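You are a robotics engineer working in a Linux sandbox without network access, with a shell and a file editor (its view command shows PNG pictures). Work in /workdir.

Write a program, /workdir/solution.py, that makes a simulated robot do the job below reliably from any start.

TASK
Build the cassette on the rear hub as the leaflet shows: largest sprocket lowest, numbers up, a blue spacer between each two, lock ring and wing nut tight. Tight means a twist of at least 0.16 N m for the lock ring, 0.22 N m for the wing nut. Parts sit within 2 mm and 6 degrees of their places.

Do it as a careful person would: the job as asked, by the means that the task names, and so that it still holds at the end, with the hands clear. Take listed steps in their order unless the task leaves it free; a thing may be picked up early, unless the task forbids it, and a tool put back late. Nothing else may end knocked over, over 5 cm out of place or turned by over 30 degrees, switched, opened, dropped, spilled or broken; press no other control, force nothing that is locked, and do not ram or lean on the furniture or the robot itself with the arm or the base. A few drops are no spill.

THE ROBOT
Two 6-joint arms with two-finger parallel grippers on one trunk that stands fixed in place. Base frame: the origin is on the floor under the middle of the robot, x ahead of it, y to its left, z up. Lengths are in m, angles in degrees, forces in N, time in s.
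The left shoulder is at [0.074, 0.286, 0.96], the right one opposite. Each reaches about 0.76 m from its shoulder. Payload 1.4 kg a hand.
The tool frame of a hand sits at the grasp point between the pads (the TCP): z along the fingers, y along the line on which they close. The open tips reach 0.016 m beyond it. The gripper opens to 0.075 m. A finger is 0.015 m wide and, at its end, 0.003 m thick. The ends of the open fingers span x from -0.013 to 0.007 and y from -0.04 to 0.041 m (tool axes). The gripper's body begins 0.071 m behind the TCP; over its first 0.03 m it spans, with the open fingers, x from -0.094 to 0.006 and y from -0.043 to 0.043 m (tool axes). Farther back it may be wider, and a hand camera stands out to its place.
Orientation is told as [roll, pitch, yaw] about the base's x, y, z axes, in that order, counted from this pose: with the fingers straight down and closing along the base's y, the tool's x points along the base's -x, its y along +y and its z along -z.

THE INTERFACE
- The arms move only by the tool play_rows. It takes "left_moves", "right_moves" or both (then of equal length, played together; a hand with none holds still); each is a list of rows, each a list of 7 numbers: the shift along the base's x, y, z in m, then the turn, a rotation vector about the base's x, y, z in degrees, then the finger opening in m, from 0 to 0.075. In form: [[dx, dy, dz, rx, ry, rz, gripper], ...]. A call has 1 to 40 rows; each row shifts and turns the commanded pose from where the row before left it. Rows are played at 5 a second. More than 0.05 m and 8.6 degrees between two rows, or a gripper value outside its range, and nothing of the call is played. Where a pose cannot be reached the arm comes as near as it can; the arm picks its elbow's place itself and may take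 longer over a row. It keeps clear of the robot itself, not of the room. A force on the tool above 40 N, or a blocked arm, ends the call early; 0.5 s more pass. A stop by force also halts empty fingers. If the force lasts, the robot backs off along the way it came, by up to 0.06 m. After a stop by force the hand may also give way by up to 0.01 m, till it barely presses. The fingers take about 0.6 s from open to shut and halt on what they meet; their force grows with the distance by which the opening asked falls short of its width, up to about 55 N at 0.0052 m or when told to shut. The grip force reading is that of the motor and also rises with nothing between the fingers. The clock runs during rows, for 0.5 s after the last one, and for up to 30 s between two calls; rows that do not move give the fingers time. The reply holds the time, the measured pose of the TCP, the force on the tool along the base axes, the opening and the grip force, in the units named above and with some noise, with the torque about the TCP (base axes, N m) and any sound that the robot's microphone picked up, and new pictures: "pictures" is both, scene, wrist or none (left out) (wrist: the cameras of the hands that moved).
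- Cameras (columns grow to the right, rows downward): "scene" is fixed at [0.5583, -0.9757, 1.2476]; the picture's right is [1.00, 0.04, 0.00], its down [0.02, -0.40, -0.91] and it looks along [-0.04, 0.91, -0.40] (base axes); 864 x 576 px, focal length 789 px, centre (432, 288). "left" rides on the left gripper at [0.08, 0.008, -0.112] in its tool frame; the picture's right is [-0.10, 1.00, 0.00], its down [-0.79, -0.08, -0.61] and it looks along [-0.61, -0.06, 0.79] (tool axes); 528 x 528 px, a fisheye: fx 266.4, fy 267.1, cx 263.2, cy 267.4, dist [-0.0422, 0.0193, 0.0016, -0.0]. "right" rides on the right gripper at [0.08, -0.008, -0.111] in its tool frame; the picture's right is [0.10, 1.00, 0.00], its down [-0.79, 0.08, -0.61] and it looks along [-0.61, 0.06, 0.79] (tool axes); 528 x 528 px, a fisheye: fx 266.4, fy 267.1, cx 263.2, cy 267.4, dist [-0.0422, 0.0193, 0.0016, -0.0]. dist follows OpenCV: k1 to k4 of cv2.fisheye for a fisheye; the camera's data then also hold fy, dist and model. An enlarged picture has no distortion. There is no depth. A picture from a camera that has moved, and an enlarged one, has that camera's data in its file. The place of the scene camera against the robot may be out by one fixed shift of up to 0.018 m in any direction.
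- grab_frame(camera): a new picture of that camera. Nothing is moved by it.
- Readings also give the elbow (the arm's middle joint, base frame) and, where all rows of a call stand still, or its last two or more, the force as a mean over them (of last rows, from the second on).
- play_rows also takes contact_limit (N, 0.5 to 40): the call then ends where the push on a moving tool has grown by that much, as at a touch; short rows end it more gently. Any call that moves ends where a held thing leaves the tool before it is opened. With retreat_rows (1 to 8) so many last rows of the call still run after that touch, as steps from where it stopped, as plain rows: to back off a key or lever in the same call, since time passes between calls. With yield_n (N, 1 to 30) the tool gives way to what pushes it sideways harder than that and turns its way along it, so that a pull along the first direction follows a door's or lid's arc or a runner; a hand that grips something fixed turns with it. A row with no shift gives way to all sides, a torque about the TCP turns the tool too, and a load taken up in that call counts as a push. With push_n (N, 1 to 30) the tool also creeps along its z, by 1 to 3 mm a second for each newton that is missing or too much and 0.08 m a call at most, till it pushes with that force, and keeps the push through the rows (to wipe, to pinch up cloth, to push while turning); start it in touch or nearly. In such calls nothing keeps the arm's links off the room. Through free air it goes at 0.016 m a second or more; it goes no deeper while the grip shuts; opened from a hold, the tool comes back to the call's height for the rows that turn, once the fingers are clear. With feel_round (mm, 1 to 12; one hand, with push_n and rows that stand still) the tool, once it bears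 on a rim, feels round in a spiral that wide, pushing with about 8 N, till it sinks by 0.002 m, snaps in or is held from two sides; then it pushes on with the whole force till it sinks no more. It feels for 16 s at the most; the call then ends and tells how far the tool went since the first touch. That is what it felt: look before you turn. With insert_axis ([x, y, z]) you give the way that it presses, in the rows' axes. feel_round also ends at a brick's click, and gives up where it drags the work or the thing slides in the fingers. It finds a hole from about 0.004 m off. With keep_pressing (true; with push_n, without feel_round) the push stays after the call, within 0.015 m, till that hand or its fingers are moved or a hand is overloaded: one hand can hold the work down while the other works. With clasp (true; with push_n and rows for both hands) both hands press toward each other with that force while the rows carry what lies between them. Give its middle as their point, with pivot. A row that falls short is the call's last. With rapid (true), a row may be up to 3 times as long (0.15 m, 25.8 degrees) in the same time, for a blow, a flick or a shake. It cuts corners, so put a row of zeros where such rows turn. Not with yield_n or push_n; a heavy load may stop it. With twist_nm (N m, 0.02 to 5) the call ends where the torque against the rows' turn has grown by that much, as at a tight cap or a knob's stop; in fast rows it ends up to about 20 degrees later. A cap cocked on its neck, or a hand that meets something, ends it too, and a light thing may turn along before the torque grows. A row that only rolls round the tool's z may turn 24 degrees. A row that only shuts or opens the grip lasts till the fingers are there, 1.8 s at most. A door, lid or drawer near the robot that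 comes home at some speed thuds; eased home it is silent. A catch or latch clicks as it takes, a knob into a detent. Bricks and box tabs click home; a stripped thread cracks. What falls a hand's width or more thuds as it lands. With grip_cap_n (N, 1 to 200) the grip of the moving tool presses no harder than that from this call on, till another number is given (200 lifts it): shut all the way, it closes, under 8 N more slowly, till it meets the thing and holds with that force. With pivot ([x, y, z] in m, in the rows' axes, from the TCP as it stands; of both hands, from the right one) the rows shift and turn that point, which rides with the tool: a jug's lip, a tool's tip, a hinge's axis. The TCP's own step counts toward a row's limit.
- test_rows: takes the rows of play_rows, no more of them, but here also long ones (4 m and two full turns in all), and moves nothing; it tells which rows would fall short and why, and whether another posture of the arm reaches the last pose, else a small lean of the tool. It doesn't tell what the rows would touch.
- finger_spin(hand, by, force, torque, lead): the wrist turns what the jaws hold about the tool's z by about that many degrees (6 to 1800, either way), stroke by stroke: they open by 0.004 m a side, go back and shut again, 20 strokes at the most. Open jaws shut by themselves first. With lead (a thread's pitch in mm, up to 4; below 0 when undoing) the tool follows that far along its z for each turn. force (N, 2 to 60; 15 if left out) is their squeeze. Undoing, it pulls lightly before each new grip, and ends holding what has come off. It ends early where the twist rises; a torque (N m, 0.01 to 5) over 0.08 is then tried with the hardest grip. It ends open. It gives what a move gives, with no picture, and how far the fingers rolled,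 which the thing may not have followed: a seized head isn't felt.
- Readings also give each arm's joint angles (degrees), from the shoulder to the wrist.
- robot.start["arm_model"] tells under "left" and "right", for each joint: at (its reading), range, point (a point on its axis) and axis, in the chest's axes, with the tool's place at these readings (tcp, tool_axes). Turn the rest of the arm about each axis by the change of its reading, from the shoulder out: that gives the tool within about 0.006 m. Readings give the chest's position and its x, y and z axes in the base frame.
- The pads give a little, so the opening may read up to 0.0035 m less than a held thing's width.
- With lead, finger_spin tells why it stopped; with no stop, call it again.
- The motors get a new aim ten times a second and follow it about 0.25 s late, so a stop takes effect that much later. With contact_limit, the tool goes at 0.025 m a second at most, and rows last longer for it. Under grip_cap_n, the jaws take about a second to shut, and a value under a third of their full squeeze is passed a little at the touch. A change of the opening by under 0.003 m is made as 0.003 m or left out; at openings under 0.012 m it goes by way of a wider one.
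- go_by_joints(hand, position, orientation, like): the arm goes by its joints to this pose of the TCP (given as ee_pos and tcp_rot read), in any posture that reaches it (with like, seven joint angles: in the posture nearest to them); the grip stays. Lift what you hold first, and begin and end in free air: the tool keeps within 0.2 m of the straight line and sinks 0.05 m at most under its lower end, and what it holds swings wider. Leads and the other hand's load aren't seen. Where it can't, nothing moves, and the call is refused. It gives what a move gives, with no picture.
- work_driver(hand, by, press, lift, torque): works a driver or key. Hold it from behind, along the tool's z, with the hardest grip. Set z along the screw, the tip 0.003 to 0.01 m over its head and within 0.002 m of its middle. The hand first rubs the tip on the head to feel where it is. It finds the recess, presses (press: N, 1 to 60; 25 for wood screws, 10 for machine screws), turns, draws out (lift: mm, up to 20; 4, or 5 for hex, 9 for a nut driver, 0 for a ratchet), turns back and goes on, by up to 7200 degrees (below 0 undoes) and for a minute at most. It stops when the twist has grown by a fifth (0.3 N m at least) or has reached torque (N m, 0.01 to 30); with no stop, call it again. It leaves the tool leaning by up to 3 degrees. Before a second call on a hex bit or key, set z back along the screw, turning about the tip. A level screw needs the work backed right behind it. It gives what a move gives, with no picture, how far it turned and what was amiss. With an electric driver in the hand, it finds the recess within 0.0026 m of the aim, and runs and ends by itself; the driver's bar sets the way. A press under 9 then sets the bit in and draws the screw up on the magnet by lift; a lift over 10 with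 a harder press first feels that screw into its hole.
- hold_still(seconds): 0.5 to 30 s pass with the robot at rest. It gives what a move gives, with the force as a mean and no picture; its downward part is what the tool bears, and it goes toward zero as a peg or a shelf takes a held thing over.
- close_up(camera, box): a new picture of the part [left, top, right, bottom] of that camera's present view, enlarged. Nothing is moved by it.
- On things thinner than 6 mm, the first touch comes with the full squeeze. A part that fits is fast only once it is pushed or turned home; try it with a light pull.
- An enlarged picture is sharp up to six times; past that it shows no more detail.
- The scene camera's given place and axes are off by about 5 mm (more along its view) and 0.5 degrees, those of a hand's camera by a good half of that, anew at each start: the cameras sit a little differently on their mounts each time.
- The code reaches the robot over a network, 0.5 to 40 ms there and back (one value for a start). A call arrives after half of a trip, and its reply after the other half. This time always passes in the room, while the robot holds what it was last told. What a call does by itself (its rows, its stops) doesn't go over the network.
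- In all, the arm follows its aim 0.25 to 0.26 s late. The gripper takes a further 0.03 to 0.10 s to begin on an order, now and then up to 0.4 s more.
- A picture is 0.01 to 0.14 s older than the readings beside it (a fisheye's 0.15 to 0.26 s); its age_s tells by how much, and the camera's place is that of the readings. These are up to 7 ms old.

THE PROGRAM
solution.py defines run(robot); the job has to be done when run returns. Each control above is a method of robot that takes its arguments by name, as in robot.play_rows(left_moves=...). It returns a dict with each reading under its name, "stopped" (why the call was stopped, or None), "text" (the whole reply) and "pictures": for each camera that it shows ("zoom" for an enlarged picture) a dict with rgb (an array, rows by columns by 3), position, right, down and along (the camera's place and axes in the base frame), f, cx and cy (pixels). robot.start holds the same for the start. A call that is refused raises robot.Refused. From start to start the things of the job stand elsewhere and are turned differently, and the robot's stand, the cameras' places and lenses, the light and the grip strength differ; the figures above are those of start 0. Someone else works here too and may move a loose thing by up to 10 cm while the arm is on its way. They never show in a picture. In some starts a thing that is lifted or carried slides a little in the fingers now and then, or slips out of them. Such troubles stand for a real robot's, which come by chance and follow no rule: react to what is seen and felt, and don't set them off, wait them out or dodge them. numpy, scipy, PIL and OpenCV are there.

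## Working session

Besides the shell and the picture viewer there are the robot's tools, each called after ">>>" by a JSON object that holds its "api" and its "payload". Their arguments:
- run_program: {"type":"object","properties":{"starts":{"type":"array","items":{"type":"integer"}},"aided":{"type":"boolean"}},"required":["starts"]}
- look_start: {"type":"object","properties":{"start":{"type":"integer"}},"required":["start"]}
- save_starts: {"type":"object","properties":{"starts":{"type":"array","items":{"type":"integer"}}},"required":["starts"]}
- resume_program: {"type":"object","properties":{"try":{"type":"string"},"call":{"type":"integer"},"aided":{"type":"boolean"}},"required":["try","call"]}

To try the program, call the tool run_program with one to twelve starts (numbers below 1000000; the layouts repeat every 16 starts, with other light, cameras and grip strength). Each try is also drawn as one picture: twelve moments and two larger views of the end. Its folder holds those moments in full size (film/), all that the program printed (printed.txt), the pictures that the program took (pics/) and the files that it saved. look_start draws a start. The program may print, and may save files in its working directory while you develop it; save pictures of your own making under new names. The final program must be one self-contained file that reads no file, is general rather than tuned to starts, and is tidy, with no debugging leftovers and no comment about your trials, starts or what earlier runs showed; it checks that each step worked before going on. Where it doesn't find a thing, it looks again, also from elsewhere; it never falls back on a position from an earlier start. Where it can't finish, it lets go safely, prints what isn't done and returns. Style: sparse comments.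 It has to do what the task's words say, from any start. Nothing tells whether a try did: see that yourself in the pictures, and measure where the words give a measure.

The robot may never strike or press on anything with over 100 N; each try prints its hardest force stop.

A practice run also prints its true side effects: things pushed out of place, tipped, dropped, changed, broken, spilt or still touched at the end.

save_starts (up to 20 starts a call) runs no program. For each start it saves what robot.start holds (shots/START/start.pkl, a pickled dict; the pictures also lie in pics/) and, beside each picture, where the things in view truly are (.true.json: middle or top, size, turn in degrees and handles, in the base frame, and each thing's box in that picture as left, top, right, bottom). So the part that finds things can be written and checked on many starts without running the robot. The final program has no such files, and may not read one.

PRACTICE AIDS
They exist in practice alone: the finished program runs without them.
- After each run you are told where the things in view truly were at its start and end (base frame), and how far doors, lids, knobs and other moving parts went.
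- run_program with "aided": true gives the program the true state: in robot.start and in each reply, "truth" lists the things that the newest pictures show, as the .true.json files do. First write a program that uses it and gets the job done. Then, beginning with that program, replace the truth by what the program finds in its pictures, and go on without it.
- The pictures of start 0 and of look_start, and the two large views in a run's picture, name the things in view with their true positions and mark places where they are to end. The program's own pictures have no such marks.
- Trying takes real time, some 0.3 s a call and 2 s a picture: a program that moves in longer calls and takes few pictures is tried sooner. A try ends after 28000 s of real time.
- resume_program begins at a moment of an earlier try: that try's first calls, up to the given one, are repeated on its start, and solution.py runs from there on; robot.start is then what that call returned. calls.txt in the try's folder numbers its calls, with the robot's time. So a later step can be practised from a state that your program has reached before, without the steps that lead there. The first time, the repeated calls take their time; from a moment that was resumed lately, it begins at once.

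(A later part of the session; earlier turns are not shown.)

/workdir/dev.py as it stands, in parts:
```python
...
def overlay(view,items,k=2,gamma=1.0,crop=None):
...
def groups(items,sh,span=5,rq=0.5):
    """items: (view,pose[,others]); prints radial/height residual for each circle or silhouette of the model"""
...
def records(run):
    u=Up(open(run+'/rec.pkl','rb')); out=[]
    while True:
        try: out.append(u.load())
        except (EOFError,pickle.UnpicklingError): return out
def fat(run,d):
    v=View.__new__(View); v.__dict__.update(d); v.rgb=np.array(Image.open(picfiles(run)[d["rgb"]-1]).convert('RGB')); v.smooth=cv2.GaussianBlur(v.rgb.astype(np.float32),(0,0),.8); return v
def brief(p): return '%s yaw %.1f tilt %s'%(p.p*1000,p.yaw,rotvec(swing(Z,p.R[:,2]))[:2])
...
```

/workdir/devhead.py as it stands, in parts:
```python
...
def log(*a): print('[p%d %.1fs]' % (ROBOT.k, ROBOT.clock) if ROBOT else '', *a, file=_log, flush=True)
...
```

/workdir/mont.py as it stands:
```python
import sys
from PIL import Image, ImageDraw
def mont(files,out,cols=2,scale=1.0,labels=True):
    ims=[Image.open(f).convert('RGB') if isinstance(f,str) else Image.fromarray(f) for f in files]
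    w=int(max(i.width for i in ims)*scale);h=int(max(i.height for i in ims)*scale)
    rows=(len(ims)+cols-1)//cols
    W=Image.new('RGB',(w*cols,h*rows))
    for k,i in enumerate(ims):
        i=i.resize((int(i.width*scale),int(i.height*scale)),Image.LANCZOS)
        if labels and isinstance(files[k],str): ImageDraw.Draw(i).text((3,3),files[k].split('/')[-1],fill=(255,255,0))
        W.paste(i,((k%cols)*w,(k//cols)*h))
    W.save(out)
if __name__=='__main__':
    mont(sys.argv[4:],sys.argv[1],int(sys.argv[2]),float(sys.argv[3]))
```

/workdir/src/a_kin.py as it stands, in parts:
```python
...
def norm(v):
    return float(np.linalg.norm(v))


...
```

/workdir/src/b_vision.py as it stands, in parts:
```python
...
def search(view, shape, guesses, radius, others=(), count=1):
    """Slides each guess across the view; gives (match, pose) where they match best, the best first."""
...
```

>>> {"api": "run_program", "payload": {"starts": [112,118,103,104,105], "aided": true}}

```text
start 112: the program ran to its end; ended at 1092 s after 655 calls; force stops 0; side effects: none; picture: runs/039_start112/film.png
truly, at the start (base frame, m): rear hub middle [0.544, 0.0, 0.829], turned -90.0 degrees; spoke guard middle [0.65, 0.346, 0.762], turned -88.0 degrees; thirty-two tooth sprocket middle [0.655, 0.186, 0.762], turned -88.0 degrees; spacer middle [0.535, -0.211, 0.764], turned -90.0 degrees; twenty-eight tooth sprocket middle [0.49, 0.346, 0.762], turned -88.0 degrees; spacer middle [0.535, -0.291, 0.764], turned -90.0 degrees; twenty-four tooth sprocket middle [0.489, 0.181, 0.762], turned -88.0 degrees; spacer middle [0.435, -0.126, 0.764], turned -90.0 degrees; twenty-one tooth sprocket middle [0.618, -0.137, 0.762], turned -90.0 degrees; spacer middle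 [0.46, -0.196, 0.764], turned -90.0 degrees; eighteen tooth sprocket middle [0.622, -0.367, 0.762], turned -90.0 degrees; spacer middle [0.468, -0.266, 0.764], turned -90.0 degrees; sixteen tooth sprocket middle [0.625, -0.255, 0.762], turned -90.0 degrees; spacer middle [0.455, -0.336, 0.764], turned -90.0 degrees; fourteen tooth sprocket middle [0.512, -0.127, 0.762], turned -90.0 degrees; spacer middle [0.388, -0.181, 0.764], turned -90.0 degrees
truly, at the end (base frame, m): rear hub middle [0.544, 0.0, 0.829], turned -90.0 degrees; spoke guard middle [0.65, 0.346, 0.762], turned -88.0 degrees; thirty-two tooth sprocket middle [0.655, 0.186, 0.762], turned -88.0 degrees; spacer middle [0.535, -0.211, 0.764], turned -90.0 degrees; twenty-eight tooth sprocket middle [0.49, 0.346, 0.762], turned -88.0 degrees; spacer middle [0.535, -0.291, 0.764], turned -90.0 degrees; twenty-four tooth sprocket middle [0.489, 0.181, 0.762], turned -88.0 degrees; spacer middle [0.435, -0.126, 0.764], turned -90.0 degrees; twenty-one tooth sprocket middle [0.618, -0.137, 0.762], turned -90.0 degrees; spacer middle [0.46, -0.196, 0.764], turned -90.0 degrees; eighteen tooth sprocket middle [0.622, -0.367, 0.762], turned -90.0 degrees; spacer middle [0.468, -0.266, 0.764], turned -90.0 degrees; sixteen tooth sprocket middle [0.625, -0.255, 0.762], turned -90.0 degrees; spacer middle [0.455, -0.336, 0.764], turned -90.0 degrees; fourteen tooth sprocket middle [0.512, -0.128, 0.762], turned -90.0 degrees; spacer middle [0.388, -0.181, 0.764], turned -90.0 degrees

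start 118: the program ran to its end; ended at 555 s after 403 calls; force stops 0; side effects: none; picture: runs/039_start118/film.png
truly, at the start (base frame, m): rear hub middle [0.575, 0.15, 0.829], turned 164.0 degrees; spoke guard middle [0.583, 0.476, 0.762], turned -95.0 degrees; thirty-two tooth sprocket middle [0.57, 0.316, 0.762], turned -95.0 degrees; spacer middle [0.557, -0.064, 0.764], turned -90.0 degrees; twenty-eight tooth sprocket middle [0.425, 0.494, 0.762], turned -95.0 degrees; spacer middle [0.558, -0.144, 0.764], turned -90.0 degrees; twenty-four tooth sprocket middle [0.404, 0.33, 0.762], turned -95.0 degrees; spacer middle [0.457, 0.02, 0.764], turned -90.0 degrees; twenty-one tooth sprocket middle [0.64, 0.01, 0.762], turned -90.0 degrees; spacer middle [0.482, -0.05, 0.764], turned -90.0 degrees; eighteen tooth sprocket middle [0.645, -0.22, 0.762], turned -90.0 degrees; spacer middle [0.49, -0.12, 0.764], turned -90.0 degrees; sixteen tooth sprocket middle [0.647, -0.108, 0.762], turned -90.0 degrees; spacer middle [0.478, -0.19, 0.764], turned -90.0 degrees; fourteen tooth sprocket middle [0.534, 0.019, 0.762], turned -90.0 degrees; spacer middle [0.41, -0.035, 0.764], turned -90.0 degrees
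truly, at the end (base frame, m): rear hub middle [0.575, 0.149, 0.829], turned 164.0 degrees; spoke guard middle [0.583, 0.476, 0.762], turned -95.0 degrees; thirty-two tooth sprocket middle [0.57, 0.316, 0.762], turned -95.0 degrees; spacer middle [0.557, -0.064, 0.765], turned -90.0 degrees; twenty-eight tooth sprocket middle [0.425, 0.494, 0.762], turned -95.0 degrees; spacer middle [0.558, -0.144, 0.765], turned -90.0 degrees; twenty-four tooth sprocket middle [0.404, 0.33, 0.762], turned -95.0 degrees; spacer middle [0.456, 0.02, 0.765], turned -90.0 degrees; twenty-one tooth sprocket middle [0.64, 0.01, 0.762], turned -90.0 degrees; spacer middle [0.482, -0.05, 0.765], turned -90.0 degrees; eighteen tooth sprocket middle [0.645, -0.22, 0.762], turned -90.0 degrees; spacer middle [0.49, -0.12, 0.765], turned -90.0 degrees; sixteen tooth sprocket middle [0.647, -0.108, 0.762], turned -90.0 degrees; spacer middle [0.478, -0.19, 0.765], turned -90.0 degrees; fourteen tooth sprocket middle [0.533, 0.019, 0.762], turned -90.0 degrees; spacer middle [0.41, -0.035, 0.765], turned -90.0 degrees

start 103: the program ran to its end; ended at 1181 s after 999 calls; force stops 0; side effects: none; picture: runs/039_start103/film.png
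truly, at the start (base frame, m): rear hub middle [0.39, 0.15, 0.829], turned -90.0 degrees; spoke guard middle [0.429, 0.489, 0.762], turned -99.0 degrees; thirty-two tooth sprocket middle [0.406, 0.331, 0.762], turned -99.0 degrees; spacer middle [0.424, -0.062, 0.764], turned -92.0 degrees; twenty-eight tooth sprocket middle [0.272, 0.517, 0.762], turned -99.0 degrees; spacer middle [0.421, -0.142, 0.764], turned -92.0 degrees; twenty-four tooth sprocket middle [0.241, 0.355, 0.762], turned -99.0 degrees; spacer middle [0.327, 0.026, 0.764], turned -92.0 degrees; twenty-one tooth sprocket middle [0.509, 0.009, 0.762], turned -92.0 degrees; spacer middle [0.349, -0.045, 0.764], turned -92.0 degrees; eighteen tooth sprocket middle [0.506, -0.221, 0.762], turned -92.0 degrees; spacer middle [0.355, -0.115, 0.764], turned -92.0 degrees; sixteen tooth sprocket middle [0.512, -0.109, 0.762], turned -92.0 degrees; spacer middle [0.34, -0.184, 0.764], turned -92.0 degrees; fourteen tooth sprocket middle [0.403, 0.022, 0.762], turned -92.0 degrees; spacer middle [0.278, -0.027, 0.764], turned -92.0 degrees
truly, at the end (base frame, m): rear hub middle [0.39, 0.15, 0.829], turned -90.0 degrees; spoke guard middle [0.429, 0.489, 0.762], turned -99.0 degrees; thirty-two tooth sprocket middle [0.406, 0.331, 0.762], turned -99.0 degrees; spacer middle [0.424, -0.062, 0.764], turned -92.0 degrees; twenty-eight tooth sprocket middle [0.272, 0.517, 0.762], turned -99.0 degrees; spacer middle [0.421, -0.142, 0.764], turned -92.0 degrees; twenty-four tooth sprocket middle [0.241, 0.355, 0.762], turned -99.0 degrees; spacer middle [0.326, 0.026, 0.764], turned -92.0 degrees; twenty-one tooth sprocket middle [0.509, 0.009, 0.762], turned -92.0 degrees; spacer middle [0.349, -0.045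, 0.764], turned -92.0 degrees; eighteen tooth sprocket middle [0.506, -0.221, 0.762], turned -92.0 degrees; spacer middle [0.355, -0.115, 0.764], turned -92.0 degrees; sixteen tooth sprocket middle [0.512, -0.109, 0.762], turned -92.0 degrees; spacer middle [0.34, -0.184, 0.764], turned -92.0 degrees; fourteen tooth sprocket middle [0.403, 0.022, 0.762], turned -92.0 degrees; spacer middle [0.278, -0.027, 0.764], turned -92.0 degrees

start 104: the program ran to its end; ended at 1553 s after 1214 calls; force stops 0; side effects: none; picture: runs/039_start104/film.png
truly, at the start (base frame, m): rear hub middle [0.44, 0.15, 0.829], turned -90.0 degrees; spoke guard middle [0.501, 0.504, 0.762], turned -86.0 degrees; thirty-two tooth sprocket middle [0.514, 0.345, 0.762], turned -86.0 degrees; spacer middle [0.428, -0.067, 0.764], turned -89.0 degrees; twenty-eight tooth sprocket middle [0.342, 0.497, 0.762], turned -86.0 degrees; spacer middle [0.429, -0.147, 0.764], turned -89.0 degrees; twenty-four tooth sprocket middle [0.348, 0.332, 0.762], turned -86.0 degrees; spacer middle [0.327, 0.017, 0.764], turned -89.0 degrees; twenty-one tooth sprocket middle [0.51, 0.008, 0.762], turned -89.0 degrees; spacer middle [0.353, -0.052, 0.764], turned -89.0 degrees; eighteen tooth sprocket middle [0.516, -0.222, 0.762], turned -89.0 degrees; spacer middle [0.361, -0.122, 0.764], turned -89.0 degrees; sixteen tooth sprocket middle [0.518, -0.11, 0.762], turned -89.0 degrees; spacer middle [0.349, -0.192, 0.764], turned -89.0 degrees; fourteen tooth sprocket middle [0.404, 0.017, 0.762], turned -89.0 degrees; spacer middle [0.28, -0.038, 0.764], turned -89.0 degrees
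truly, at the end (base frame, m): rear hub middle [0.44, 0.15, 0.829], turned -90.0 degrees; spoke guard middle [0.501, 0.504, 0.762], turned -86.0 degrees; thirty-two tooth sprocket middle [0.514, 0.345, 0.762], turned -86.0 degrees; spacer middle [0.428, -0.067, 0.764], turned -89.0 degrees; twenty-eight tooth sprocket middle [0.342, 0.497, 0.762], turned -86.0 degrees; spacer middle [0.429, -0.147, 0.764], turned -89.0 degrees; twenty-four tooth sprocket middle [0.348, 0.332, 0.762], turned -86.0 degrees; spacer middle [0.327, 0.017, 0.764], turned -89.0 degrees; twenty-one tooth sprocket middle [0.51, 0.008, 0.762], turned -89.0 degrees; spacer middle [0.353, -0.053, 0.764], turned -89.0 degrees; eighteen tooth sprocket middle [0.517, -0.222, 0.762], turned -89.0 degrees; spacer middle [0.362, -0.123, 0.764], turned -89.0 degrees; sixteen tooth sprocket middle [0.519, -0.11, 0.762], turned -89.0 degrees; spacer middle [0.35, -0.193, 0.764], turned -89.0 degrees; fourteen tooth sprocket middle [0.404, 0.016, 0.762], turned -89.0 degrees; spacer middle [0.281, -0.039, 0.764], turned -89.0 degrees

start 105: the program ran to its end; ended at 1082 s after 674 calls; force stops 0; side effects: none; picture: runs/039_start105/film.png
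truly, at the start (base frame, m): rear hub middle [0.49, 0.1, 0.829], turned -90.0 degrees; spoke guard middle [0.562, 0.437, 0.762], turned -96.0 degrees; thirty-two tooth sprocket middle [0.547, 0.278, 0.762], turned -96.0 degrees; spacer middle [0.499, -0.112, 0.764], turned -87.0 degrees; twenty-eight tooth sprocket middle [0.405, 0.458, 0.762], turned -96.0 degrees; spacer middle [0.503, -0.192, 0.764], turned -87.0 degrees; twenty-four tooth sprocket middle [0.381, 0.294, 0.762], turned -96.0 degrees; spacer middle [0.395, -0.032, 0.764], turned -87.0 degrees; twenty-one tooth sprocket middle [0.579, -0.034, 0.762], turned -87.0 degrees; spacer middle [0.423, -0.101, 0.764], turned -87.0 degrees; eighteen tooth sprocket middle [0.593, -0.264, 0.762], turned -87.0 degrees; spacer middle [0.435, -0.17, 0.764], turned -87.0 degrees; sixteen tooth sprocket middle [0.591, -0.152, 0.762], turned -87.0 degrees; spacer middle [0.425, -0.241, 0.764], turned -87.0 degrees; fourteen tooth sprocket middle [0.472, -0.03, 0.762], turned -87.0 degrees; spacer middle [0.351, -0.089, 0.764], turned -87.0 degrees
truly, at the end (base frame, m): rear hub middle [0.49, 0.1, 0.829], turned -90.0 degrees; spoke guard middle [0.562, 0.437, 0.762], turned -96.0 degrees; thirty-two tooth sprocket middle [0.547, 0.278, 0.762], turned -96.0 degrees; spacer middle [0.499, -0.112, 0.764], turned -87.0 degrees; twenty-eight tooth sprocket middle [0.405, 0.458, 0.762], turned -96.0 degrees; spacer middle [0.503, -0.192, 0.764], turned -87.0 degrees; twenty-four tooth sprocket middle [0.381, 0.294, 0.762], turned -96.0 degrees; spacer middle [0.395, -0.032, 0.764], turned -87.0 degrees; twenty-one tooth sprocket middle [0.579, -0.034, 0.762], turned -87.0 degrees; spacer middle [0.423, -0.101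, 0.764], turned -87.0 degrees; eighteen tooth sprocket middle [0.593, -0.264, 0.762], turned -87.0 degrees; spacer middle [0.435, -0.17, 0.764], turned -87.0 degrees; sixteen tooth sprocket middle [0.591, -0.152, 0.762], turned -87.0 degrees; spacer middle [0.425, -0.241, 0.764], turned -87.0 degrees; fourteen tooth sprocket middle [0.472, -0.03, 0.762], turned -87.0 degrees; spacer middle [0.351, -0.089, 0.764], turned -87.0 degrees
```

```bash
cd /workdir; cat > sm.py <<'EOF'
# compact summary of a run's log: python3 sm.py run [from-regex] [to-regex]
import sys,re
L=open('/workdir/runs/%s/log.txt'%sys.argv[1]).read().split('\n'); out=[]; on=len(sys.argv)<3
def nums(s): return [float(x) for x in re.findall(r'-?\d+\.?\d*',s)]
for l in L:
    if not on and re.search(sys.argv[2],l): on=True
    elif on and len(sys.argv)>3 and re.search(sys.argv[3],l): break
    if not on: continue
    m=re.match(r'\[p(\d+) ([\d.]+)s\]\s*(.*)',l)
    if not m:
        if re.match(r'\S',l): out.append('\n'+l[:150])
        continue
    k,t,s=m.groups(); w=s.split()[0] if s else ''; n=nums(s)
    if w=='=====': out.append('\np%s %ds %s |'%(k,float(t),s[6:].replace('slant 0','')))
    elif w=='at': out.append('(%.1f %.1f %.1f%s)'%(*n[:3],' t%d'%((n[4]**2+n[5]**2)**.5) if n[4]**2+n[5]**2>9 else ''))
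    elif w=='eye' and n[0]<.5: out.append('eye?%.2f'%n[0])
    elif w=='MISS': out.append('MISS')
    elif w=='SEAT': n=nums(s[s.index('['):]); out.append('SEAT p%s(%.1f %.1f %.1f t%d)'%(k,*n[:3],(n[4]**2+n[5]**2)**.5))
    elif w=='thread': out.append('z%.1f'%n[3]+('?%.2f'%n[0] if n[0]<.55 else ''))
    elif w=='twist': out.append('%d/%d%s'%(n[0],n[1],'!' if 'stopped' in s else ''))
    elif w=='held' and (n[0]<.5 or n[5]**2+n[6]**2>25): out.append('held p%s %.2f t%d'%(k,n[0],(n[5]**2+n[6]**2)**.5))
    elif w=='site' and n[0]<.45: out.append('site?p%s %.2f'%(k,n[0]))
    elif w in('TROUBLE','NOT','STROKES','SOUND','Traceback','RESULT') or w=='STOPPED' and 'torque' not in s: out.append('<p%s %s>'%(k,s[:90]))
print(' '.join(out))
EOF
for s in 112 118 103 104 105; do echo "== $s"; python3 sm.py 039_start$s; done
```

```text
== 112

p60 68s lock ring right lean 44 yaw 120  | (19.5 1.0 39.9) (0.1 0.2 15.2) (-3.3 4.2 5.6) MISS (-0.1 -0.0 5.5) (-0.2 0.0 5.4) SEAT p69(0.0 -0.0 4.2 t0) <p69 STROKES left 55 120.0> z5.5 z5.5 120/120 z5.2 119/120 z4.8 119/120 z4.5 119/120 z4.2 119/120 z3.9 119/120 z3.5 119/120 z3.1 119/120 z2.8 119/120 z2.5 120/120 z2.1 119/120 z1.8 119/120 z1.4 32/120! z1.2 9/120! z1.2 6/120! 
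p85 386s sleeve right lean 64 yaw 210  | (-0.0 3.6 43.6) (-0.3 -0.8 36.8) (-0.6 -0.7 24.5 t4) SEAT p92(-0.2 0.2 -0.8 t1) 
p92 440s washer left lean 44 yaw 110  | (4.4 -2.3 48.3) (2.4 0.3 46.0) (-1.1 -1.3 21.4) SEAT p99(-0.1 0.1 0.3 t0) 
p99 490s wing nut right lean 52 yaw 210  | <p101 TROUBLE the fingers missed the wing nut> 
p101 522s wing nut right lean 68 yaw 210  | <p102 TROUBLE the wing nut is not where it was> eye?0.29 <p103 NOT ON HUB> 
p108 539s wing nut right lean 40 yaw 210  | (4.5 1.9 53.2) (0.8 2.8 46.3) (-0.7 0.4 24.5) SEAT p115(0.0 -0.0 5.9 t0) <p115 STROKES left 45 100.0> z24.6 z24.8 21/22 z24.6 91/92 z24.6 89/90 z24.2 91/92 z24.1 90/91 z23.7 91/91 z23.7 90/91 z23.2 90/91 z23.1 90/91 z22.8 91/92 z22.7 90/90 z22.4 91/91 z22.1 89/90 z21.9 91/91 z21.7 91/91 z21.4 90/91 z21.2 90/91 z20.9 91/91 z20.6 91/92 z20.3 90/91 z20.3 92/93 z19.8 90/91 z19.7 91/92 z19.3 91/92 z19.2 90/91 z18.9 1/91! z18.9 0/94! z18.9 0/96!
== 118

p57 61s lock ring left lean 36 yaw 230  | (1.5 6.0 51.0) (-0.9 1.9 23.6) (0.2 -1.6 10.2) (-1.3 -0.8 12.6) (0.6 1.4 8.5) (0.1 0.0 5.5) SEAT p67(-0.0 -0.0 4.2 t0) <p67 STROKES left 60 140.0> z5.5 z5.6 140/140 z5.2 140/140 z4.7 140/140 z4.3 140/140 z3.9 140/140 z3.5 140/140 z3.0 140/140 z2.7 140/140 z2.1 140/140 z1.8 134/140! z1.2 16/50! z1.2 1/50! 
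p80 353s sleeve left lean 36 yaw 240  | (2.1 6.4 53.6) (-0.5 2.2 48.6) (2.5 -0.1 21.2) SEAT p87(0.1 0.4 -0.8 t0) 
p87 398s washer left lean 36 yaw 220  | (1.4 4.2 43.8) (1.8 3.2 39.4) (-3.4 -1.9 28.8 t3) MISS held p94 0.66 t5 (-2.8 0.6 19.3 t5) MISS (2.7 -0.1 28.8) MISS (2.5 0.4 19.5) SEAT p97(0.1 0.2 0.4 t0) 
p97 484s wing nut left lean 56 yaw 270  | <p98 TROUBLE the wing nut is not where it was> eye?0.26 <p99 NOT ON HUB> 
p104 504s wing nut left lean 52 yaw 270  | <p105 TROUBLE the wing nut is not where it was> eye?0.21 <p106 NOT ON HUB> 
p111 525s wing nut left lean 52 yaw 270  | <p112 TROUBLE the wing nut is not where it was> eye?0.22 <p113 NOT ON HUB> 
p118 546s wing nut left lean 56 yaw 270  | <p119 TROUBLE the wing nut is not where it was> <p119 Traceback (most recent call last):> 
<run_path>.Failed: the wing nut is not where it was
== 103

p57 60s lock ring left lean 16 yaw 130  | (2.2 -0.7 41.8) (1.2 -1.3 14.9) (-1.9 0.6 10.6) (-0.1 0.1 11.2) (0.0 0.1 5.5) SEAT p66(-0.0 0.0 4.3 t0) <p66 STROKES left 10 190.0> z5.5 z5.5 190/190 z4.9 190/190 z4.4 190/190 z3.9 190/190 z3.3 190/190 z2.8 189/190 z2.2 190/190 z1.7 141/190! z1.3 27/100! z1.3 0/100! 
p77 306s sleeve left lean 20 yaw 130  | <p80 STOPPED play_rows stopped in row 6 (left hand): the held thing left the tool; the commande> <p80 TROUBLE stopped in row 6 (left hand): the held thing left the tool; the commanded pose is > eye?0.37 <p81 NOT ON HUB> 
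p86 340s sleeve left lean 20 yaw 130  | (3.4 -1.4 50.5) (2.7 -0.8 45.2) (-0.9 -1.8 22.2) SEAT p93(-0.2 0.2 -0.3 t1) 
p93 387s washer left lean 16 yaw 130  | (1.2 -4.0 42.9) (0.5 -1.5 39.5) (-0.5 -1.0 22.4) SEAT p100(-0.1 0.1 -0.3 t0) 
p100 429s wing nut right lean 52 yaw 230  | held p103 0.66 t7 (22.9 -4.1 24.8 t7) (15.8 -4.7 24.9) (-1.1 0.6 24.9) SEAT p107(0.2 -0.2 6.0 t0) <p107 STROKES left 10 190.0> z24.4 z24.6 165/165 z24.6 180/180 z24.1 180/181 z23.6 181/181 z23.1 180/181 z22.6 180/181 z22.0 180/181 z21.6 180/181 z21.0 180/180 z20.6 180/181 z20.1 181/181 z19.6 181/181 z19.0 28/181! z18.9 28/63! z18.9?0.47 12/34! z18.9?0.51 12/33! z19.0?0.53 31/33 z18.9?0.48 <p126 STOPPED play_rows stopped in row 3 (left hand): the held thing left the tool; the commande> 18/103! z18.9?0.46 <p127 STOPPED play_rows stopped in row 2 (left hand): the held thing left the tool; the commande> <p127 TROUBLE stopped in row 2 (left hand): the held thing left the tool; the commanded pose is > eye?0.46 eye?0.47 <p129 NOT ON HUB> <p225 TROUBLE cannot find the wing nut> eye?0.45 eye?0.48 <p227 NOT ON HUB> <p323 TROUBLE cannot find the wing nut> eye?0.43 eye?0.42 <p325 NOT ON HUB> <p421 TROUBLE cannot find the wing nut> <p421 Traceback (most recent call last):> 
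<run_path>.Failed: cannot find the wing nut
== 104

p57 60s lock ring left lean 16 yaw 130  | (1.3 0.5 50.6) (1.9 0.8 21.5) (-0.2 -0.0 10.0) (0.0 0.1 5.5) SEAT p65(-0.0 0.0 4.2 t0) <p65 STROKES left 10 190.0> z5.5 z5.5 190/190 z4.9 189/190 z4.4 189/190 z3.8 189/190 z3.2 190/190 z2.7 189/190 z2.2 189/190 z1.6 114/190! z1.3 12/100! z1.3 0/100! 
p76 314s sleeve left lean 24 yaw 130  | (1.4 -0.7 52.8) (1.0 0.4 45.3) (-0.5 -2.0 20.5) SEAT p83(-0.1 0.1 -0.4 t1) 
p83 356s washer left lean 16 yaw 120  | (1.9 -2.8 44.5) (2.2 -1.7 41.9) (-0.8 -1.3 18.1) SEAT p90(-0.4 0.3 0.1 t0) 
p90 397s wing nut right lean 76 yaw 230  | (8.6 -3.2 29.1) (4.1 -4.4 31.2) (-4.7 -0.1 28.7) MISS (0.3 -0.6 25.8) SEAT p98(0.1 -0.1 6.0 t1) <p98 STROKES left 10 190.0> z24.9 z25.0 170/170 z24.5 180/181 z24.0 180/181 z23.5 180/181 z23.0 181/182 z22.5 180/180 z22.0 180/181 z21.5 181/181 z21.0 180/181 z20.5 180/181 z20.0 180/181 z19.5 180/181 z19.0 12/181! z18.9 30/80! z19.1?0.50 11/53! z19.1?0.49 11/52! z19.0?0.49 14/51! z19.0?0.50 12/48! z19.0?0.48 13/49! z19.0?0.49 11/48! z19.0?0.50 11/50! z19.0?0.51 13/50! z19.0?0.49 12/48! z19.0?0.50 11/48! z19.0?0.49 11/49! z19.0?0.48 12/49! z19.0?0.49 10/48! z19.0?0.49 11/49! z19.0?0.51 15/48! z19.0?0.49 11/44! z19.0?0.50 11/45! z19.0?0.50 11/47! z19.0?0.51 12/48! z19.0?0.50 11/46! z19.0?0.50 11/47! z19.0?0.50 10/47! z19.0?0.50 11/47! z19.0?0.52 13/47! z18.9?0.50 12/45! z18.9?0.51 10/46! z19.0?0.52 13/44! z19.0?0.49 12/44! z19.0?0.50 13/44! z19.1?0.48 10/43! z19.0?0.51 12/45! <p144 TROUBLE the wing nut does not get tight> eye?0.48 eye?0.49 <p146 NOT ON HUB> <p242 TROUBLE cannot find the wing nut> eye?0.47 eye?0.49 <p244 NOT ON HUB> <p341 TROUBLE cannot find the wing nut> eye?0.48 eye?0.48 <p343 NOT ON HUB> <p439 TROUBLE cannot find the wing nut> <p439 Traceback (most recent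 call last):> 
<run_path>.Failed: cannot find the wing nut
== 105

p58 63s lock ring left lean 28 yaw 120  | (4.8 0.1 53.1) (3.4 0.7 22.2) (-1.6 0.4 11.8) (-1.0 0.3 10.8) (0.1 0.5 11.3) (0.1 0.1 5.4) SEAT p68(-0.1 0.1 4.1 t0) <p68 STROKES left 10 170.0> z5.5 z5.5 170/170 z5.0 170/170 z4.5 170/170 z4.0 170/170 z3.5 170/170 z3.0 170/170 z2.5 170/170 z2.0 170/170 z1.5 81/170! z1.3 24/80! z1.3 0/80! 
p80 357s sleeve left lean 44 yaw 120  | (4.7 -0.2 44.5) (5.0 0.6 44.4) (-1.3 -1.9 19.6) SEAT p87(-0.4 0.4 -0.3 t0) 
p87 405s washer left lean 24 yaw 110  | (4.7 -2.7 54.0) (3.9 -0.7 47.8) held p93 0.82 t10 (0.2 5.0 28.3 t9) MISS held p94 0.75 t14 (-0.3 -1.1 19.7 t14) MISS (-0.5 -1.6 21.4) SEAT p96(0.3 -0.3 0.0 t0) 
p96 480s wing nut right lean 40 yaw 220  | <p97 TROUBLE the wing nut is not where it was> eye?0.25 <p98 NOT ON HUB> 
p103 497s wing nut right lean 40 yaw 220  | <p104 TROUBLE the wing nut is not where it was> eye?0.26 <p105 NOT ON HUB> 
p110 515s wing nut right lean 40 yaw 220  | <p111 TROUBLE the wing nut is not where it was> eye?0.25 <p112 NOT ON HUB> 
p117 534s wing nut right lean 40 yaw 220  | (18.0 -2.8 42.9) (4.1 -3.5 37.1) (-0.5 0.4 24.8) SEAT p124(-0.0 0.0 6.0 t0) <p124 STROKES left 15 130.0> z24.9 z24.9 40/41 z24.9 90/91 z24.6 90/90 z24.3 90/91 z24.0 91/92 z23.9 89/90 z23.7 92/92 z23.4 89/90 z23.1 93/93 z22.9 89/89 z22.7 92/92 z22.4 89/90 z22.0 92/92 z21.9 89/90 z21.6 92/92 z21.3 90/91 z21.1 92/92 z20.9 89/89 z20.6 93/93 z20.4 90/90 z20.2 91/92 z20.0 90/91 z19.7 91/91 z19.4 90/91 z19.1 75/92! z19.0 2/106! z18.9 31/33 z19.0 2/92! z19.0 0/91! z19.0 0/93!
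```

```bash
cd /workdir && cat > /tmp/f.py <<'EOF'
from dev import *
ims=[]
for run,k,w in (('118',98,'find<'),('105',97,'find<'),('112',101,'look'),('112',102,'find<'),('104',114,'see_on'),('104',115,'see_on'),('104',145,'observe'),('105',150,'see_on')):
    run='runs/039_start'+run
    R=[r for r in records(run) if r['views'][0]['rgb']==k and r['where'].startswith(w) and len(r['shape'].solids)==3]
    r=max(R,key=lambda r:r['score']); v=fat(run,r['views'][0]); print(run,k,['%.2f'%r['score'] for r in R],brief(r['pose']),'guess',brief(r['guess'][len(r['guess'])//2]))
    o=r['a'][2] if len(r['a'])>2 else ()
    ims.append(overlay(v,[(r['shape'],r['pose'],o)],k=3,gamma=.6,crop=380)[::-1,::-1].copy())
mont(ims,'/tmp/m.png',4,1)
EOF
python3 - < /tmp/f.py
```

```text
runs/039_start118 98 ['0.86', '0.86'] [ 404.58 -248.02  758.42] yaw -0.2 tilt [-0.6  -0.69] guess [ 403.38 -227.66  745.87] yaw 4.6 tilt [0.62 0.46]
runs/039_start105 97 ['0.83', '0.84'] [ 353.84 -290.42  749.31] yaw 4.5 tilt [-0.13  1.13] guess [ 356.56 -293.65  749.06] yaw 5.1 tilt [-1.06  0.64]
runs/039_start112 101 ['0.55'] [ 386.38 -409.61  757.04] yaw -167.3 tilt [-83.55 -30.15] guess [ 386.89 -410.2   758.7 ] yaw -167.9 tilt [-85.92 -28.55]
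runs/039_start112 102 ['0.17', '0.18'] [ 374.61 -417.71  726.59] yaw -150.7 tilt [-80.7 -34.4] guess [ 386.38 -409.61  757.04] yaw -167.3 tilt [-83.55 -30.15]
runs/039_start104 114 ['0.50'] [438.59 151.89 908.83] yaw 122.8 tilt [ 0.55 -2.23] guess [438.61 150.96 907.45] yaw 112.9 tilt [ 0.29 -0.23]
runs/039_start104 115 ['0.49'] [438.97 153.58 909.32] yaw 123.4 tilt [ 0.66 -1.57] guess [439.06 152.6  908.22] yaw 112.1 tilt [ 0.33 -0.26]
runs/039_start104 145 ['0.48'] [439.18 154.67 906.57] yaw 137.5 tilt [-1.7   1.29] guess [441.06 152.89 911.64] yaw 141.1 tilt [-0.31  0.06]
runs/039_start105 150 ['0.78'] [490.62  95.55 911.83] yaw -178.9 tilt [0.15 0.45] guess [491.41  95.48 911.07] yaw -177.6 tilt [ 0.12 -0.14]
```

View /tmp/m.png

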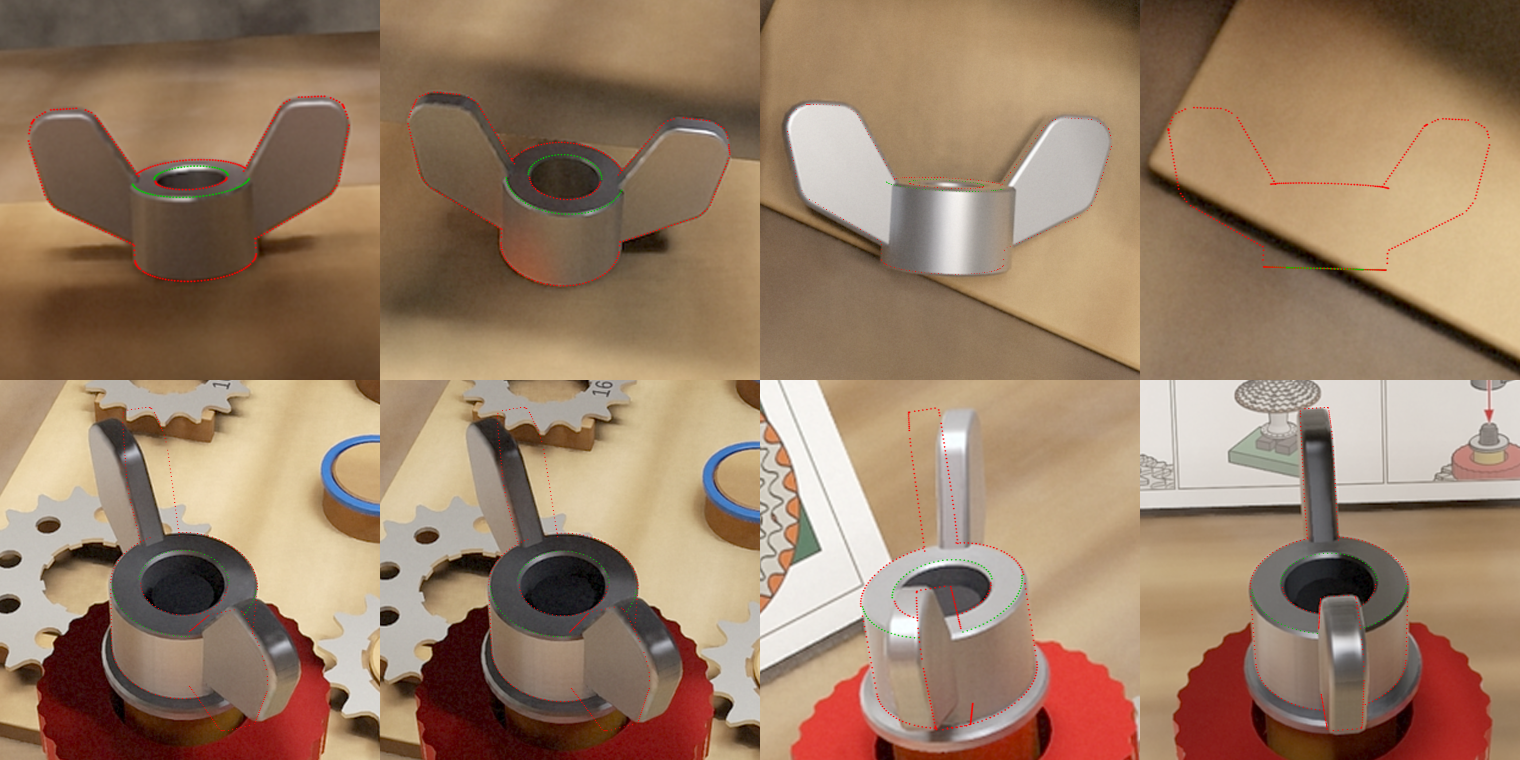

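```bash
cd /workdir && grep -A22 'wing nut right lean 52' runs/039_start112/log.txt | cut -c1-150 | sed -E 's/ +/ /g'; for s in 103 104; do grep -A14 'wing nut right' runs/039_start$s/log.txt | cut -c1-150 | sed -E 's/ +/ /g' | grep -v site | head -12; done; cat > /tmp/f.py <<'EOF'
from dev import *
ims=[]
for run,k,w in (('112',100,'find<'),('112',101,'look'),('112',107,'find<'),('112',108,'find<'),('103',102,'look'),('103',103,'see_held'),('104',92,'look'),('104',93,'see_held')):
    run='runs/039_start'+run
    R=[r for r in records(run) if r['views'][0]['rgb']==k and r['where'].startswith(w) and len(r['shape'].solids)==3]
    if not R: continue
    r=max(R,key=lambda r:r['score']); v=fat(run,r['views'][0]); print(run,k,['%.2f'%r['score'] for r in R],brief(r['pose']))
    o=r['a'][2] if len(r['a'])>2 else ()
    ims.append(overlay(v,[(r['shape'],r['pose'],o)],k=3,gamma=.6,crop=380)[::-1,::-1].copy())
mont(ims,'/tmp/m.png',4,1)
EOF
python3 - < /tmp/f.py
```

```text
[p99 490.0s] ===== wing nut right lean 52 yaw 210 slant 0
[p101 500.6s] close 0.55 [ 0.47 -1.61 0.73] yaw -0.9 tilt [-1.87 1.27]
[p101 503.5s] settle 0 [ -2.8 1.08 -10.25 1.79 1.02 0.02]
[p101 505.4s] settle 1 [-3.4 2.48 -9.45 2.35 1.29 0.19]
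[p101 507.4s] settle 2 [-3.6 2.68 -9.15 1.91 1.44 0.11]
[p101 509.3s] settle 3 [-4.1 2.88 -8.55 2.49 1.08 0.28]
[p101 511.3s] settle 4 [-4.6 3.98 -8.05 2.05 1.23 0.2 ]
[p101 513.2s] settle 5 [-4.7 3.88 -7.85 1.94 1.28 0.33]
[p101 515.2s] settle 6 [-4.5 4.18 -7.35 2.13 1.4 0.47]
[p101 517.1s] settle 7 [-4.7 3.78 -6.75 2.42 0.92 0.11]
[p101 519.0s] TROUBLE the fingers missed the wing nut
[p101 522.7s] ===== wing nut right lean 68 yaw 210 slant 0
[p102 526.9s] TROUBLE the wing nut is not where it was
[p103 531.6s] eye 0.29 0.65 [-0.58 -2.69 16.81] yaw -148.1 tilt [-12.11 7.57] hub [-1.91 1.84 0. ] [ 0.5 0.6 -2.1]
[p103 531.6s] NOT ON HUB
[p108 539.0s] ===== wing nut right lean 40 yaw 210 slant 0
[p110 548.6s] close 0.52 [-0.46 0.34 0.59] yaw -0.9 tilt [-0.2 0.63]
[p110 551.5s] settle 0 [-4.42 -0.13 -1.81 -0.12 0.93 0.35]
[p110 553.5s] settle 1 [-0.82 -0.23 0.69 0.22 0.3 0.36]
[p111 556.9s] held 0.78 [0.85 1.21 0.07] yaw -1.8 tilt [0.28 0.49] w 47.9 corner [-0.09 0.69 10.1 ]
[p112 567.4s] held 0.80 [-0.01 -0.46 -0.09] yaw 0.5 tilt [-0.29 -0.25] w 47.9 corner [-0.03 1.09 10.19]
[p112 567.4s] site 0.75 [-2.47 2.33 -4.02] yaw -0.3 tilt [ 0.25 -0.7 ]
[p112 567.4s] at [ 4.55 1.9 53.21] yaw -149.7 tilt [-0.21 1.46] [-2.6 -2.5 -1.6]
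[p100 429.9s] ===== wing nut right lean 52 yaw 230 slant 0
[p102 440.1s] close 0.62 [-2.05 3.92 0.86] yaw -2.8 tilt [-1.51 -0.33]
[p102 443.2s] settle 0 [ -0.7 -3.75 -10.86 -2.33 -0.16 1. ]
[p102 445.2s] settle 1 [ -1.2 -4.35 -10.56 -2.1 -0.66 0.94]
[p102 447.1s] settle 2 [-1. -4.45 -9.96 -1.97 -0.44 1.02]
[p102 449.1s] settle 3 [-1.1 -4.35 -9.76 -1.9 -0.69 1.14]
[p102 451.0s] settle 4 [-1.2 -4.25 -9.46 -1.81 -0.78 1.08]
[p102 452.9s] settle 5 [-1.2 -4.35 -9.26 -1.79 -0.63 1. ]
[p102 454.9s] settle 6 [-0.8 -4.25 -8.76 -1.73 -0.95 0.86]
[p102 456.9s] settle 7 [ 0.8 -4.45 -8.26 -1.9 -0.69 0.84]
[p103 460.4s] held 0.66 [-5.01 -0.76 0.08] yaw 1.5 tilt [4.14 6.59] w 47.6 corner [1.91 9.73 5.37]
[p104 472.3s] held 0.82 [-0.04 1.48 0.04] yaw -0.3 tilt [-2.95 0.67] w 47.6 corner [1.84 7.98 5.76]
[p90 397.8s] ===== wing nut right lean 76 yaw 230 slant 0
[p92 408.8s] close 0.62 [ 2.87 0.57 -0.43] yaw 2.7 tilt [ 0.94 -0.07]
[p92 411.9s] settle 0 [-1.16 0.69 -7.46 1.53 0.86 -0.19]
[p92 413.8s] settle 1 [-1.66 0.49 -6.96 1.24 0.96 -0.27]
[p92 415.7s] settle 2 [-1.96 0.79 -6.46 1.04 0.87 -0.49]
[p92 417.7s] settle 3 [-1.76 0.59 -6.36 1.13 0.67 -0.14]
[p92 419.6s] settle 4 [-1.86 0.69 -6.06 0.76 0.83 -0.15]
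[p92 421.5s] settle 5 [-2.06 0.89 -5.76 0.8 0.42 -0.07]
[p92 423.4s] settle 6 [-1.56 1.39 -5.16 0.8 0.41 0.13]
[p92 425.4s] settle 7 [-0.76 2.09 -3.76 0.89 0.21 0.18]
[p93 429.5s] held 0.73 [ 3.58 -3.84 -0.31] yaw 1.8 tilt [-0.48 -4.64] w 47.9 corner [-0.46 4.16 9.46]
[p94 435.9s] held 0.72 [ 0.27 2.24 -0.42] yaw 1.7 tilt [-1.85 -0.79] w 47.9 corner [-0.54 1.62 9.95]
runs/039_start112 100 ['0.76'] [ 386.89 -410.2   758.7 ] yaw -167.9 tilt [-85.92 -28.55]
runs/039_start112 101 ['0.55'] [ 386.38 -409.61  757.04] yaw -167.3 tilt [-83.55 -30.15]
runs/039_start112 108 ['0.67'] [ 399.84 -444.72  739.52] yaw 6.2 tilt [-1.18 -0.78]
runs/039_start103 102 ['0.62'] [ 252.79 -210.12  755.29] yaw -10.1 tilt [88.62 11.43]
runs/039_start103 103 ['0.66'] [ 245.56 -223.08  754.23] yaw 1.4 tilt [84.95 24.2 ]
runs/039_start104 92 ['0.62'] [ 297.32 -232.51  758.17] yaw -116.8 tilt [-62.57 -65.78]
runs/039_start104 93 ['0.73'] [ 286.55 -228.39  762.4 ] yaw -121.7 tilt [-64.81 -56.43]
```

View /tmp/m.png

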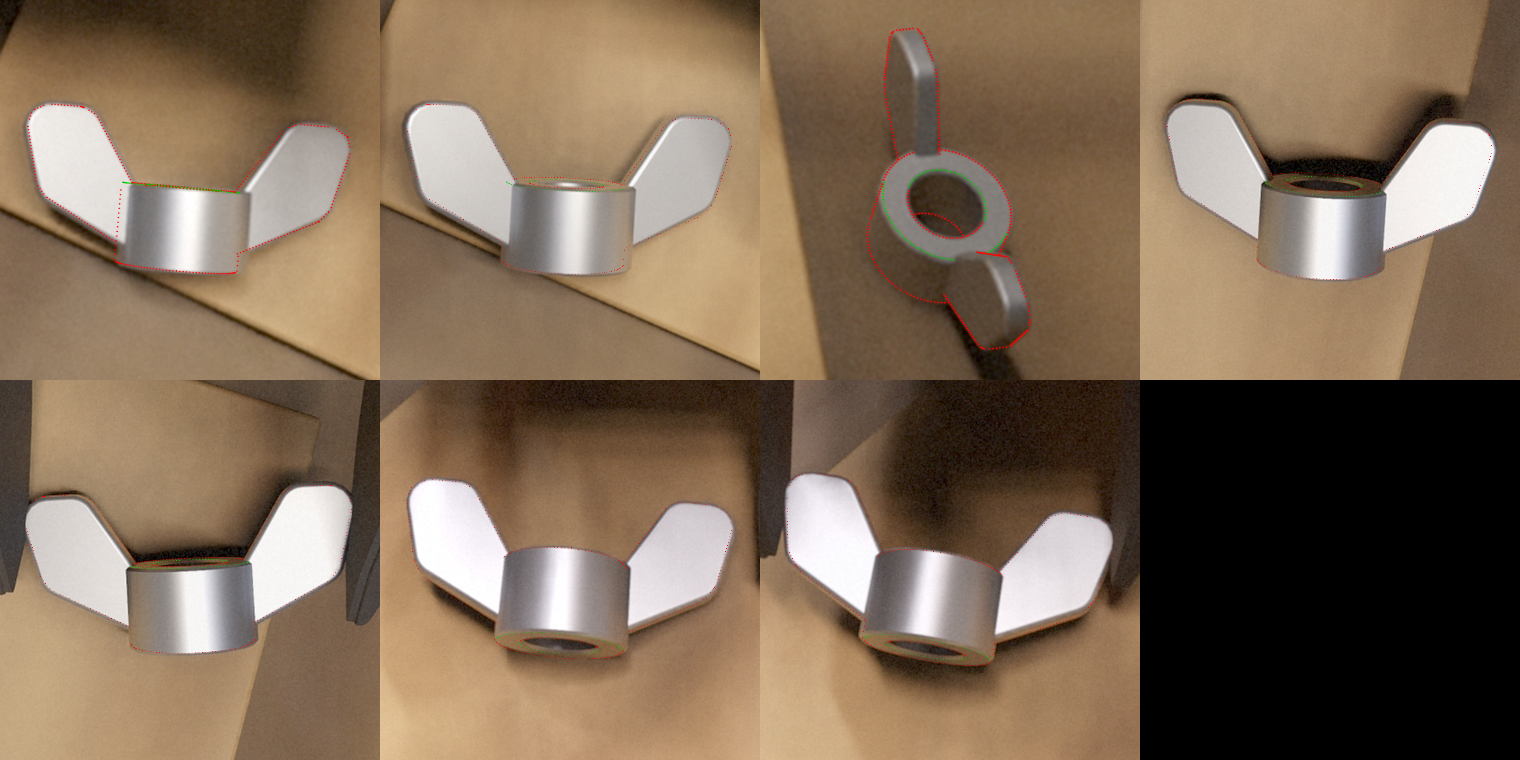

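```bash
cd /workdir && grep -E 'p10[45] .*(site| at )' runs/039_start103/log.txt | sed -E 's/ +/ /g' | cut -c1-120; grep -E 'p9[45] .*(site| at )' runs/039_start104/log.txt | sed -E 's/ +/ /g' | cut -c1-120;  cat > /tmp/f.py <<'EOF'
from dev import *
for run,k in (('039_start112',100),('039_start103',101),('039_start104',91),('038_start7',94)):
    r=[r for r in records('runs/'+run) if r['views'][0]['rgb']==k][-1]; print(run,'roll %.1f axis elev %.1f'%tuple(np.degrees(np.arcsin(r['pose'].R[2,[0,2]]))))
import re
# settle statistics: size of the miss after each try
S=[]
for f in glob.glob('runs/03[789]_start*/log.txt'):
    cur=[]
    for l in open(f):
        m=re.search(r'settle (\d) \[(.*)\]',l)
        if m:
            v=np.array(m.group(2).split(),float)
            if m.group(1)=='0': cur=[]; S.append((f,l[:16],cur))
            cur.append(v)
print(len(S))
for k in range(4):
    a=np.array([norm(c[k][:3]) for _,_,c in S if len(c)>k]); print(k,len(a),np.percentile(a,[50,90,97,99]))
for f,l,c in S:
    if len(c)>2 and min(norm(v[:3]) for v in c[:3])>3: print(f[5:18],l,[np.round(v[:3],1).tolist() for v in c[:3]])
EOF
python3 - < /tmp/f.py
```

```text
[p104 472.3s] site 0.74 [-5.88 -2.48 4.08] yaw 0.4 tilt [-0.42 1.14]
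[p104 472.3s] at [22.93 -4.06 24.78] yaw -131.9 tilt [6.27 4.25] [-1.6 -2.2 -0.4]
[p105 476.0s] site 0.72 [ 0.54 0.39 -0.14] yaw -0.1 tilt [-0.17 0.01]
[p105 476.0s] at [15.85 -4.71 24.94] yaw -131.4 tilt [2.2 1.72] [-1.2 -1.2 -0.4]
[p94 435.9s] site 0.62 [-3.08 -3.59 12.26] yaw -1.2 tilt [-0.2 1.91]
[p94 435.9s] at [ 8.63 -3.22 29.05] yaw -126.7 tilt [ 1.23 -0.53] [-1.3 -2.1 1. ]
[p95 439.7s] site 0.60 [-0.16 0.24 0.19] yaw 0.2 tilt [-0.1 0.02]
[p95 439.7s] at [ 4.09 -4.42 31.18] yaw -129.3 tilt [-0.14 -1.68] [-0.6 -0.9 -1.5]
039_start112 roll -6.2 axis elev -0.5
039_start103 roll -14.6 axis elev -0.9
039_start104 roll 14.1 axis elev 0.1
038_start7 roll -14.6 axis elev -0.3
442
0 442 [2.26 4.41 6.44 8.56]
1 310 [ 1.84  3.61  5.56 10.16]
2 162 [ 1.67  4.74  7.02 16.08]
3 29 [ 3.14 10.08 24.1  24.12]
039_start104/ [p92 411.9s]     [[-1.2, 0.7, -7.5], [-1.7, 0.5, -7.0], [-2.0, 0.8, -6.5]]
037_start2/lo [p73 204.1s]     [[-0.6, 0.8, 8.2], [-1.2, 1.4, 7.1], [-1.1, 0.8, 5.3]]
038_start7/lo [p95 374.3s]     [[-0.2, -1.9, -3.0], [-0.4, -1.8, -2.7], [-0.5, -1.8, -2.6]]
037_start0/lo [p71 128.4s]     [[-0.2, -3.3, -0.5], [-0.8, -2.4, -4.0], [-0.0, -2.2, -4.4]]
037_start0/lo [p85 229.5s]     [[-0.0, -1.4, 6.3], [-0.1, -1.6, 5.7], [0.6, -2.7, 5.4]]
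037_start0/lo [p107 411.6s]    [[1.4, -1.3, 6.9], [2.0, -2.4, 4.2], [2.4, -4.1, -3.3]]
037_start0/lo [p147 754.0s]    [[2.3, -2.6, 2.0], [0.9, -1.5, -4.5], [0.5, -1.4, -4.3]]
037_start0/lo [p180 1029.9s]   [[2.0, -0.2, -2.8], [-0.3, -0.1, -3.9], [-0.9, -0.1, -3.1]]
039_start105/ [p71 152.1s]     [[0.0, -2.0, 2.3], [-1.8, -1.5, -2.7], [1.0, -1.0, 2.9]]
039_start112/ [p101 503.5s]    [[-2.8, 1.1, -10.2], [-3.4, 2.5, -9.4], [-3.6, 2.7, -9.2]]
039_start103/ [p102 443.2s]    [[-0.7, -3.8, -10.9], [-1.2, -4.4, -10.6], [-1.0, -4.4, -10.0]]
037_start6/lo [p76 123.3s]     [[17.8, 4.5, -15.6], [17.8, 4.5, -15.6], [17.8, 4.5, -15.6]]
037_start6/lo [p83 163.0s]     [[19.8, 3.4, -13.3], [19.8, 3.4, -13.3], [19.8, 3.4, -13.3]]
037_start6/lo [p103 287.9s]    [[0.2, 1.0, 8.4], [0.8, -0.0, 8.3], [1.6, 0.4, 6.9]]
037_start6/lo [p123 443.4s]    [[0.9, 1.3, 8.2], [-0.2, 0.4, 4.5], [0.1, 0.6, 4.3]]
037_start7/lo [p80 201.0s]     [[0.2, 0.3, 5.0], [2.0, -1.6, 4.4], [4.5, -3.8, -0.8]]
037_start7/lo [p100 348.9s]    [[0.6, 0.4, 8.6], [0.4, -0.4, 3.2], [0.4, -0.4, 3.2]]
```

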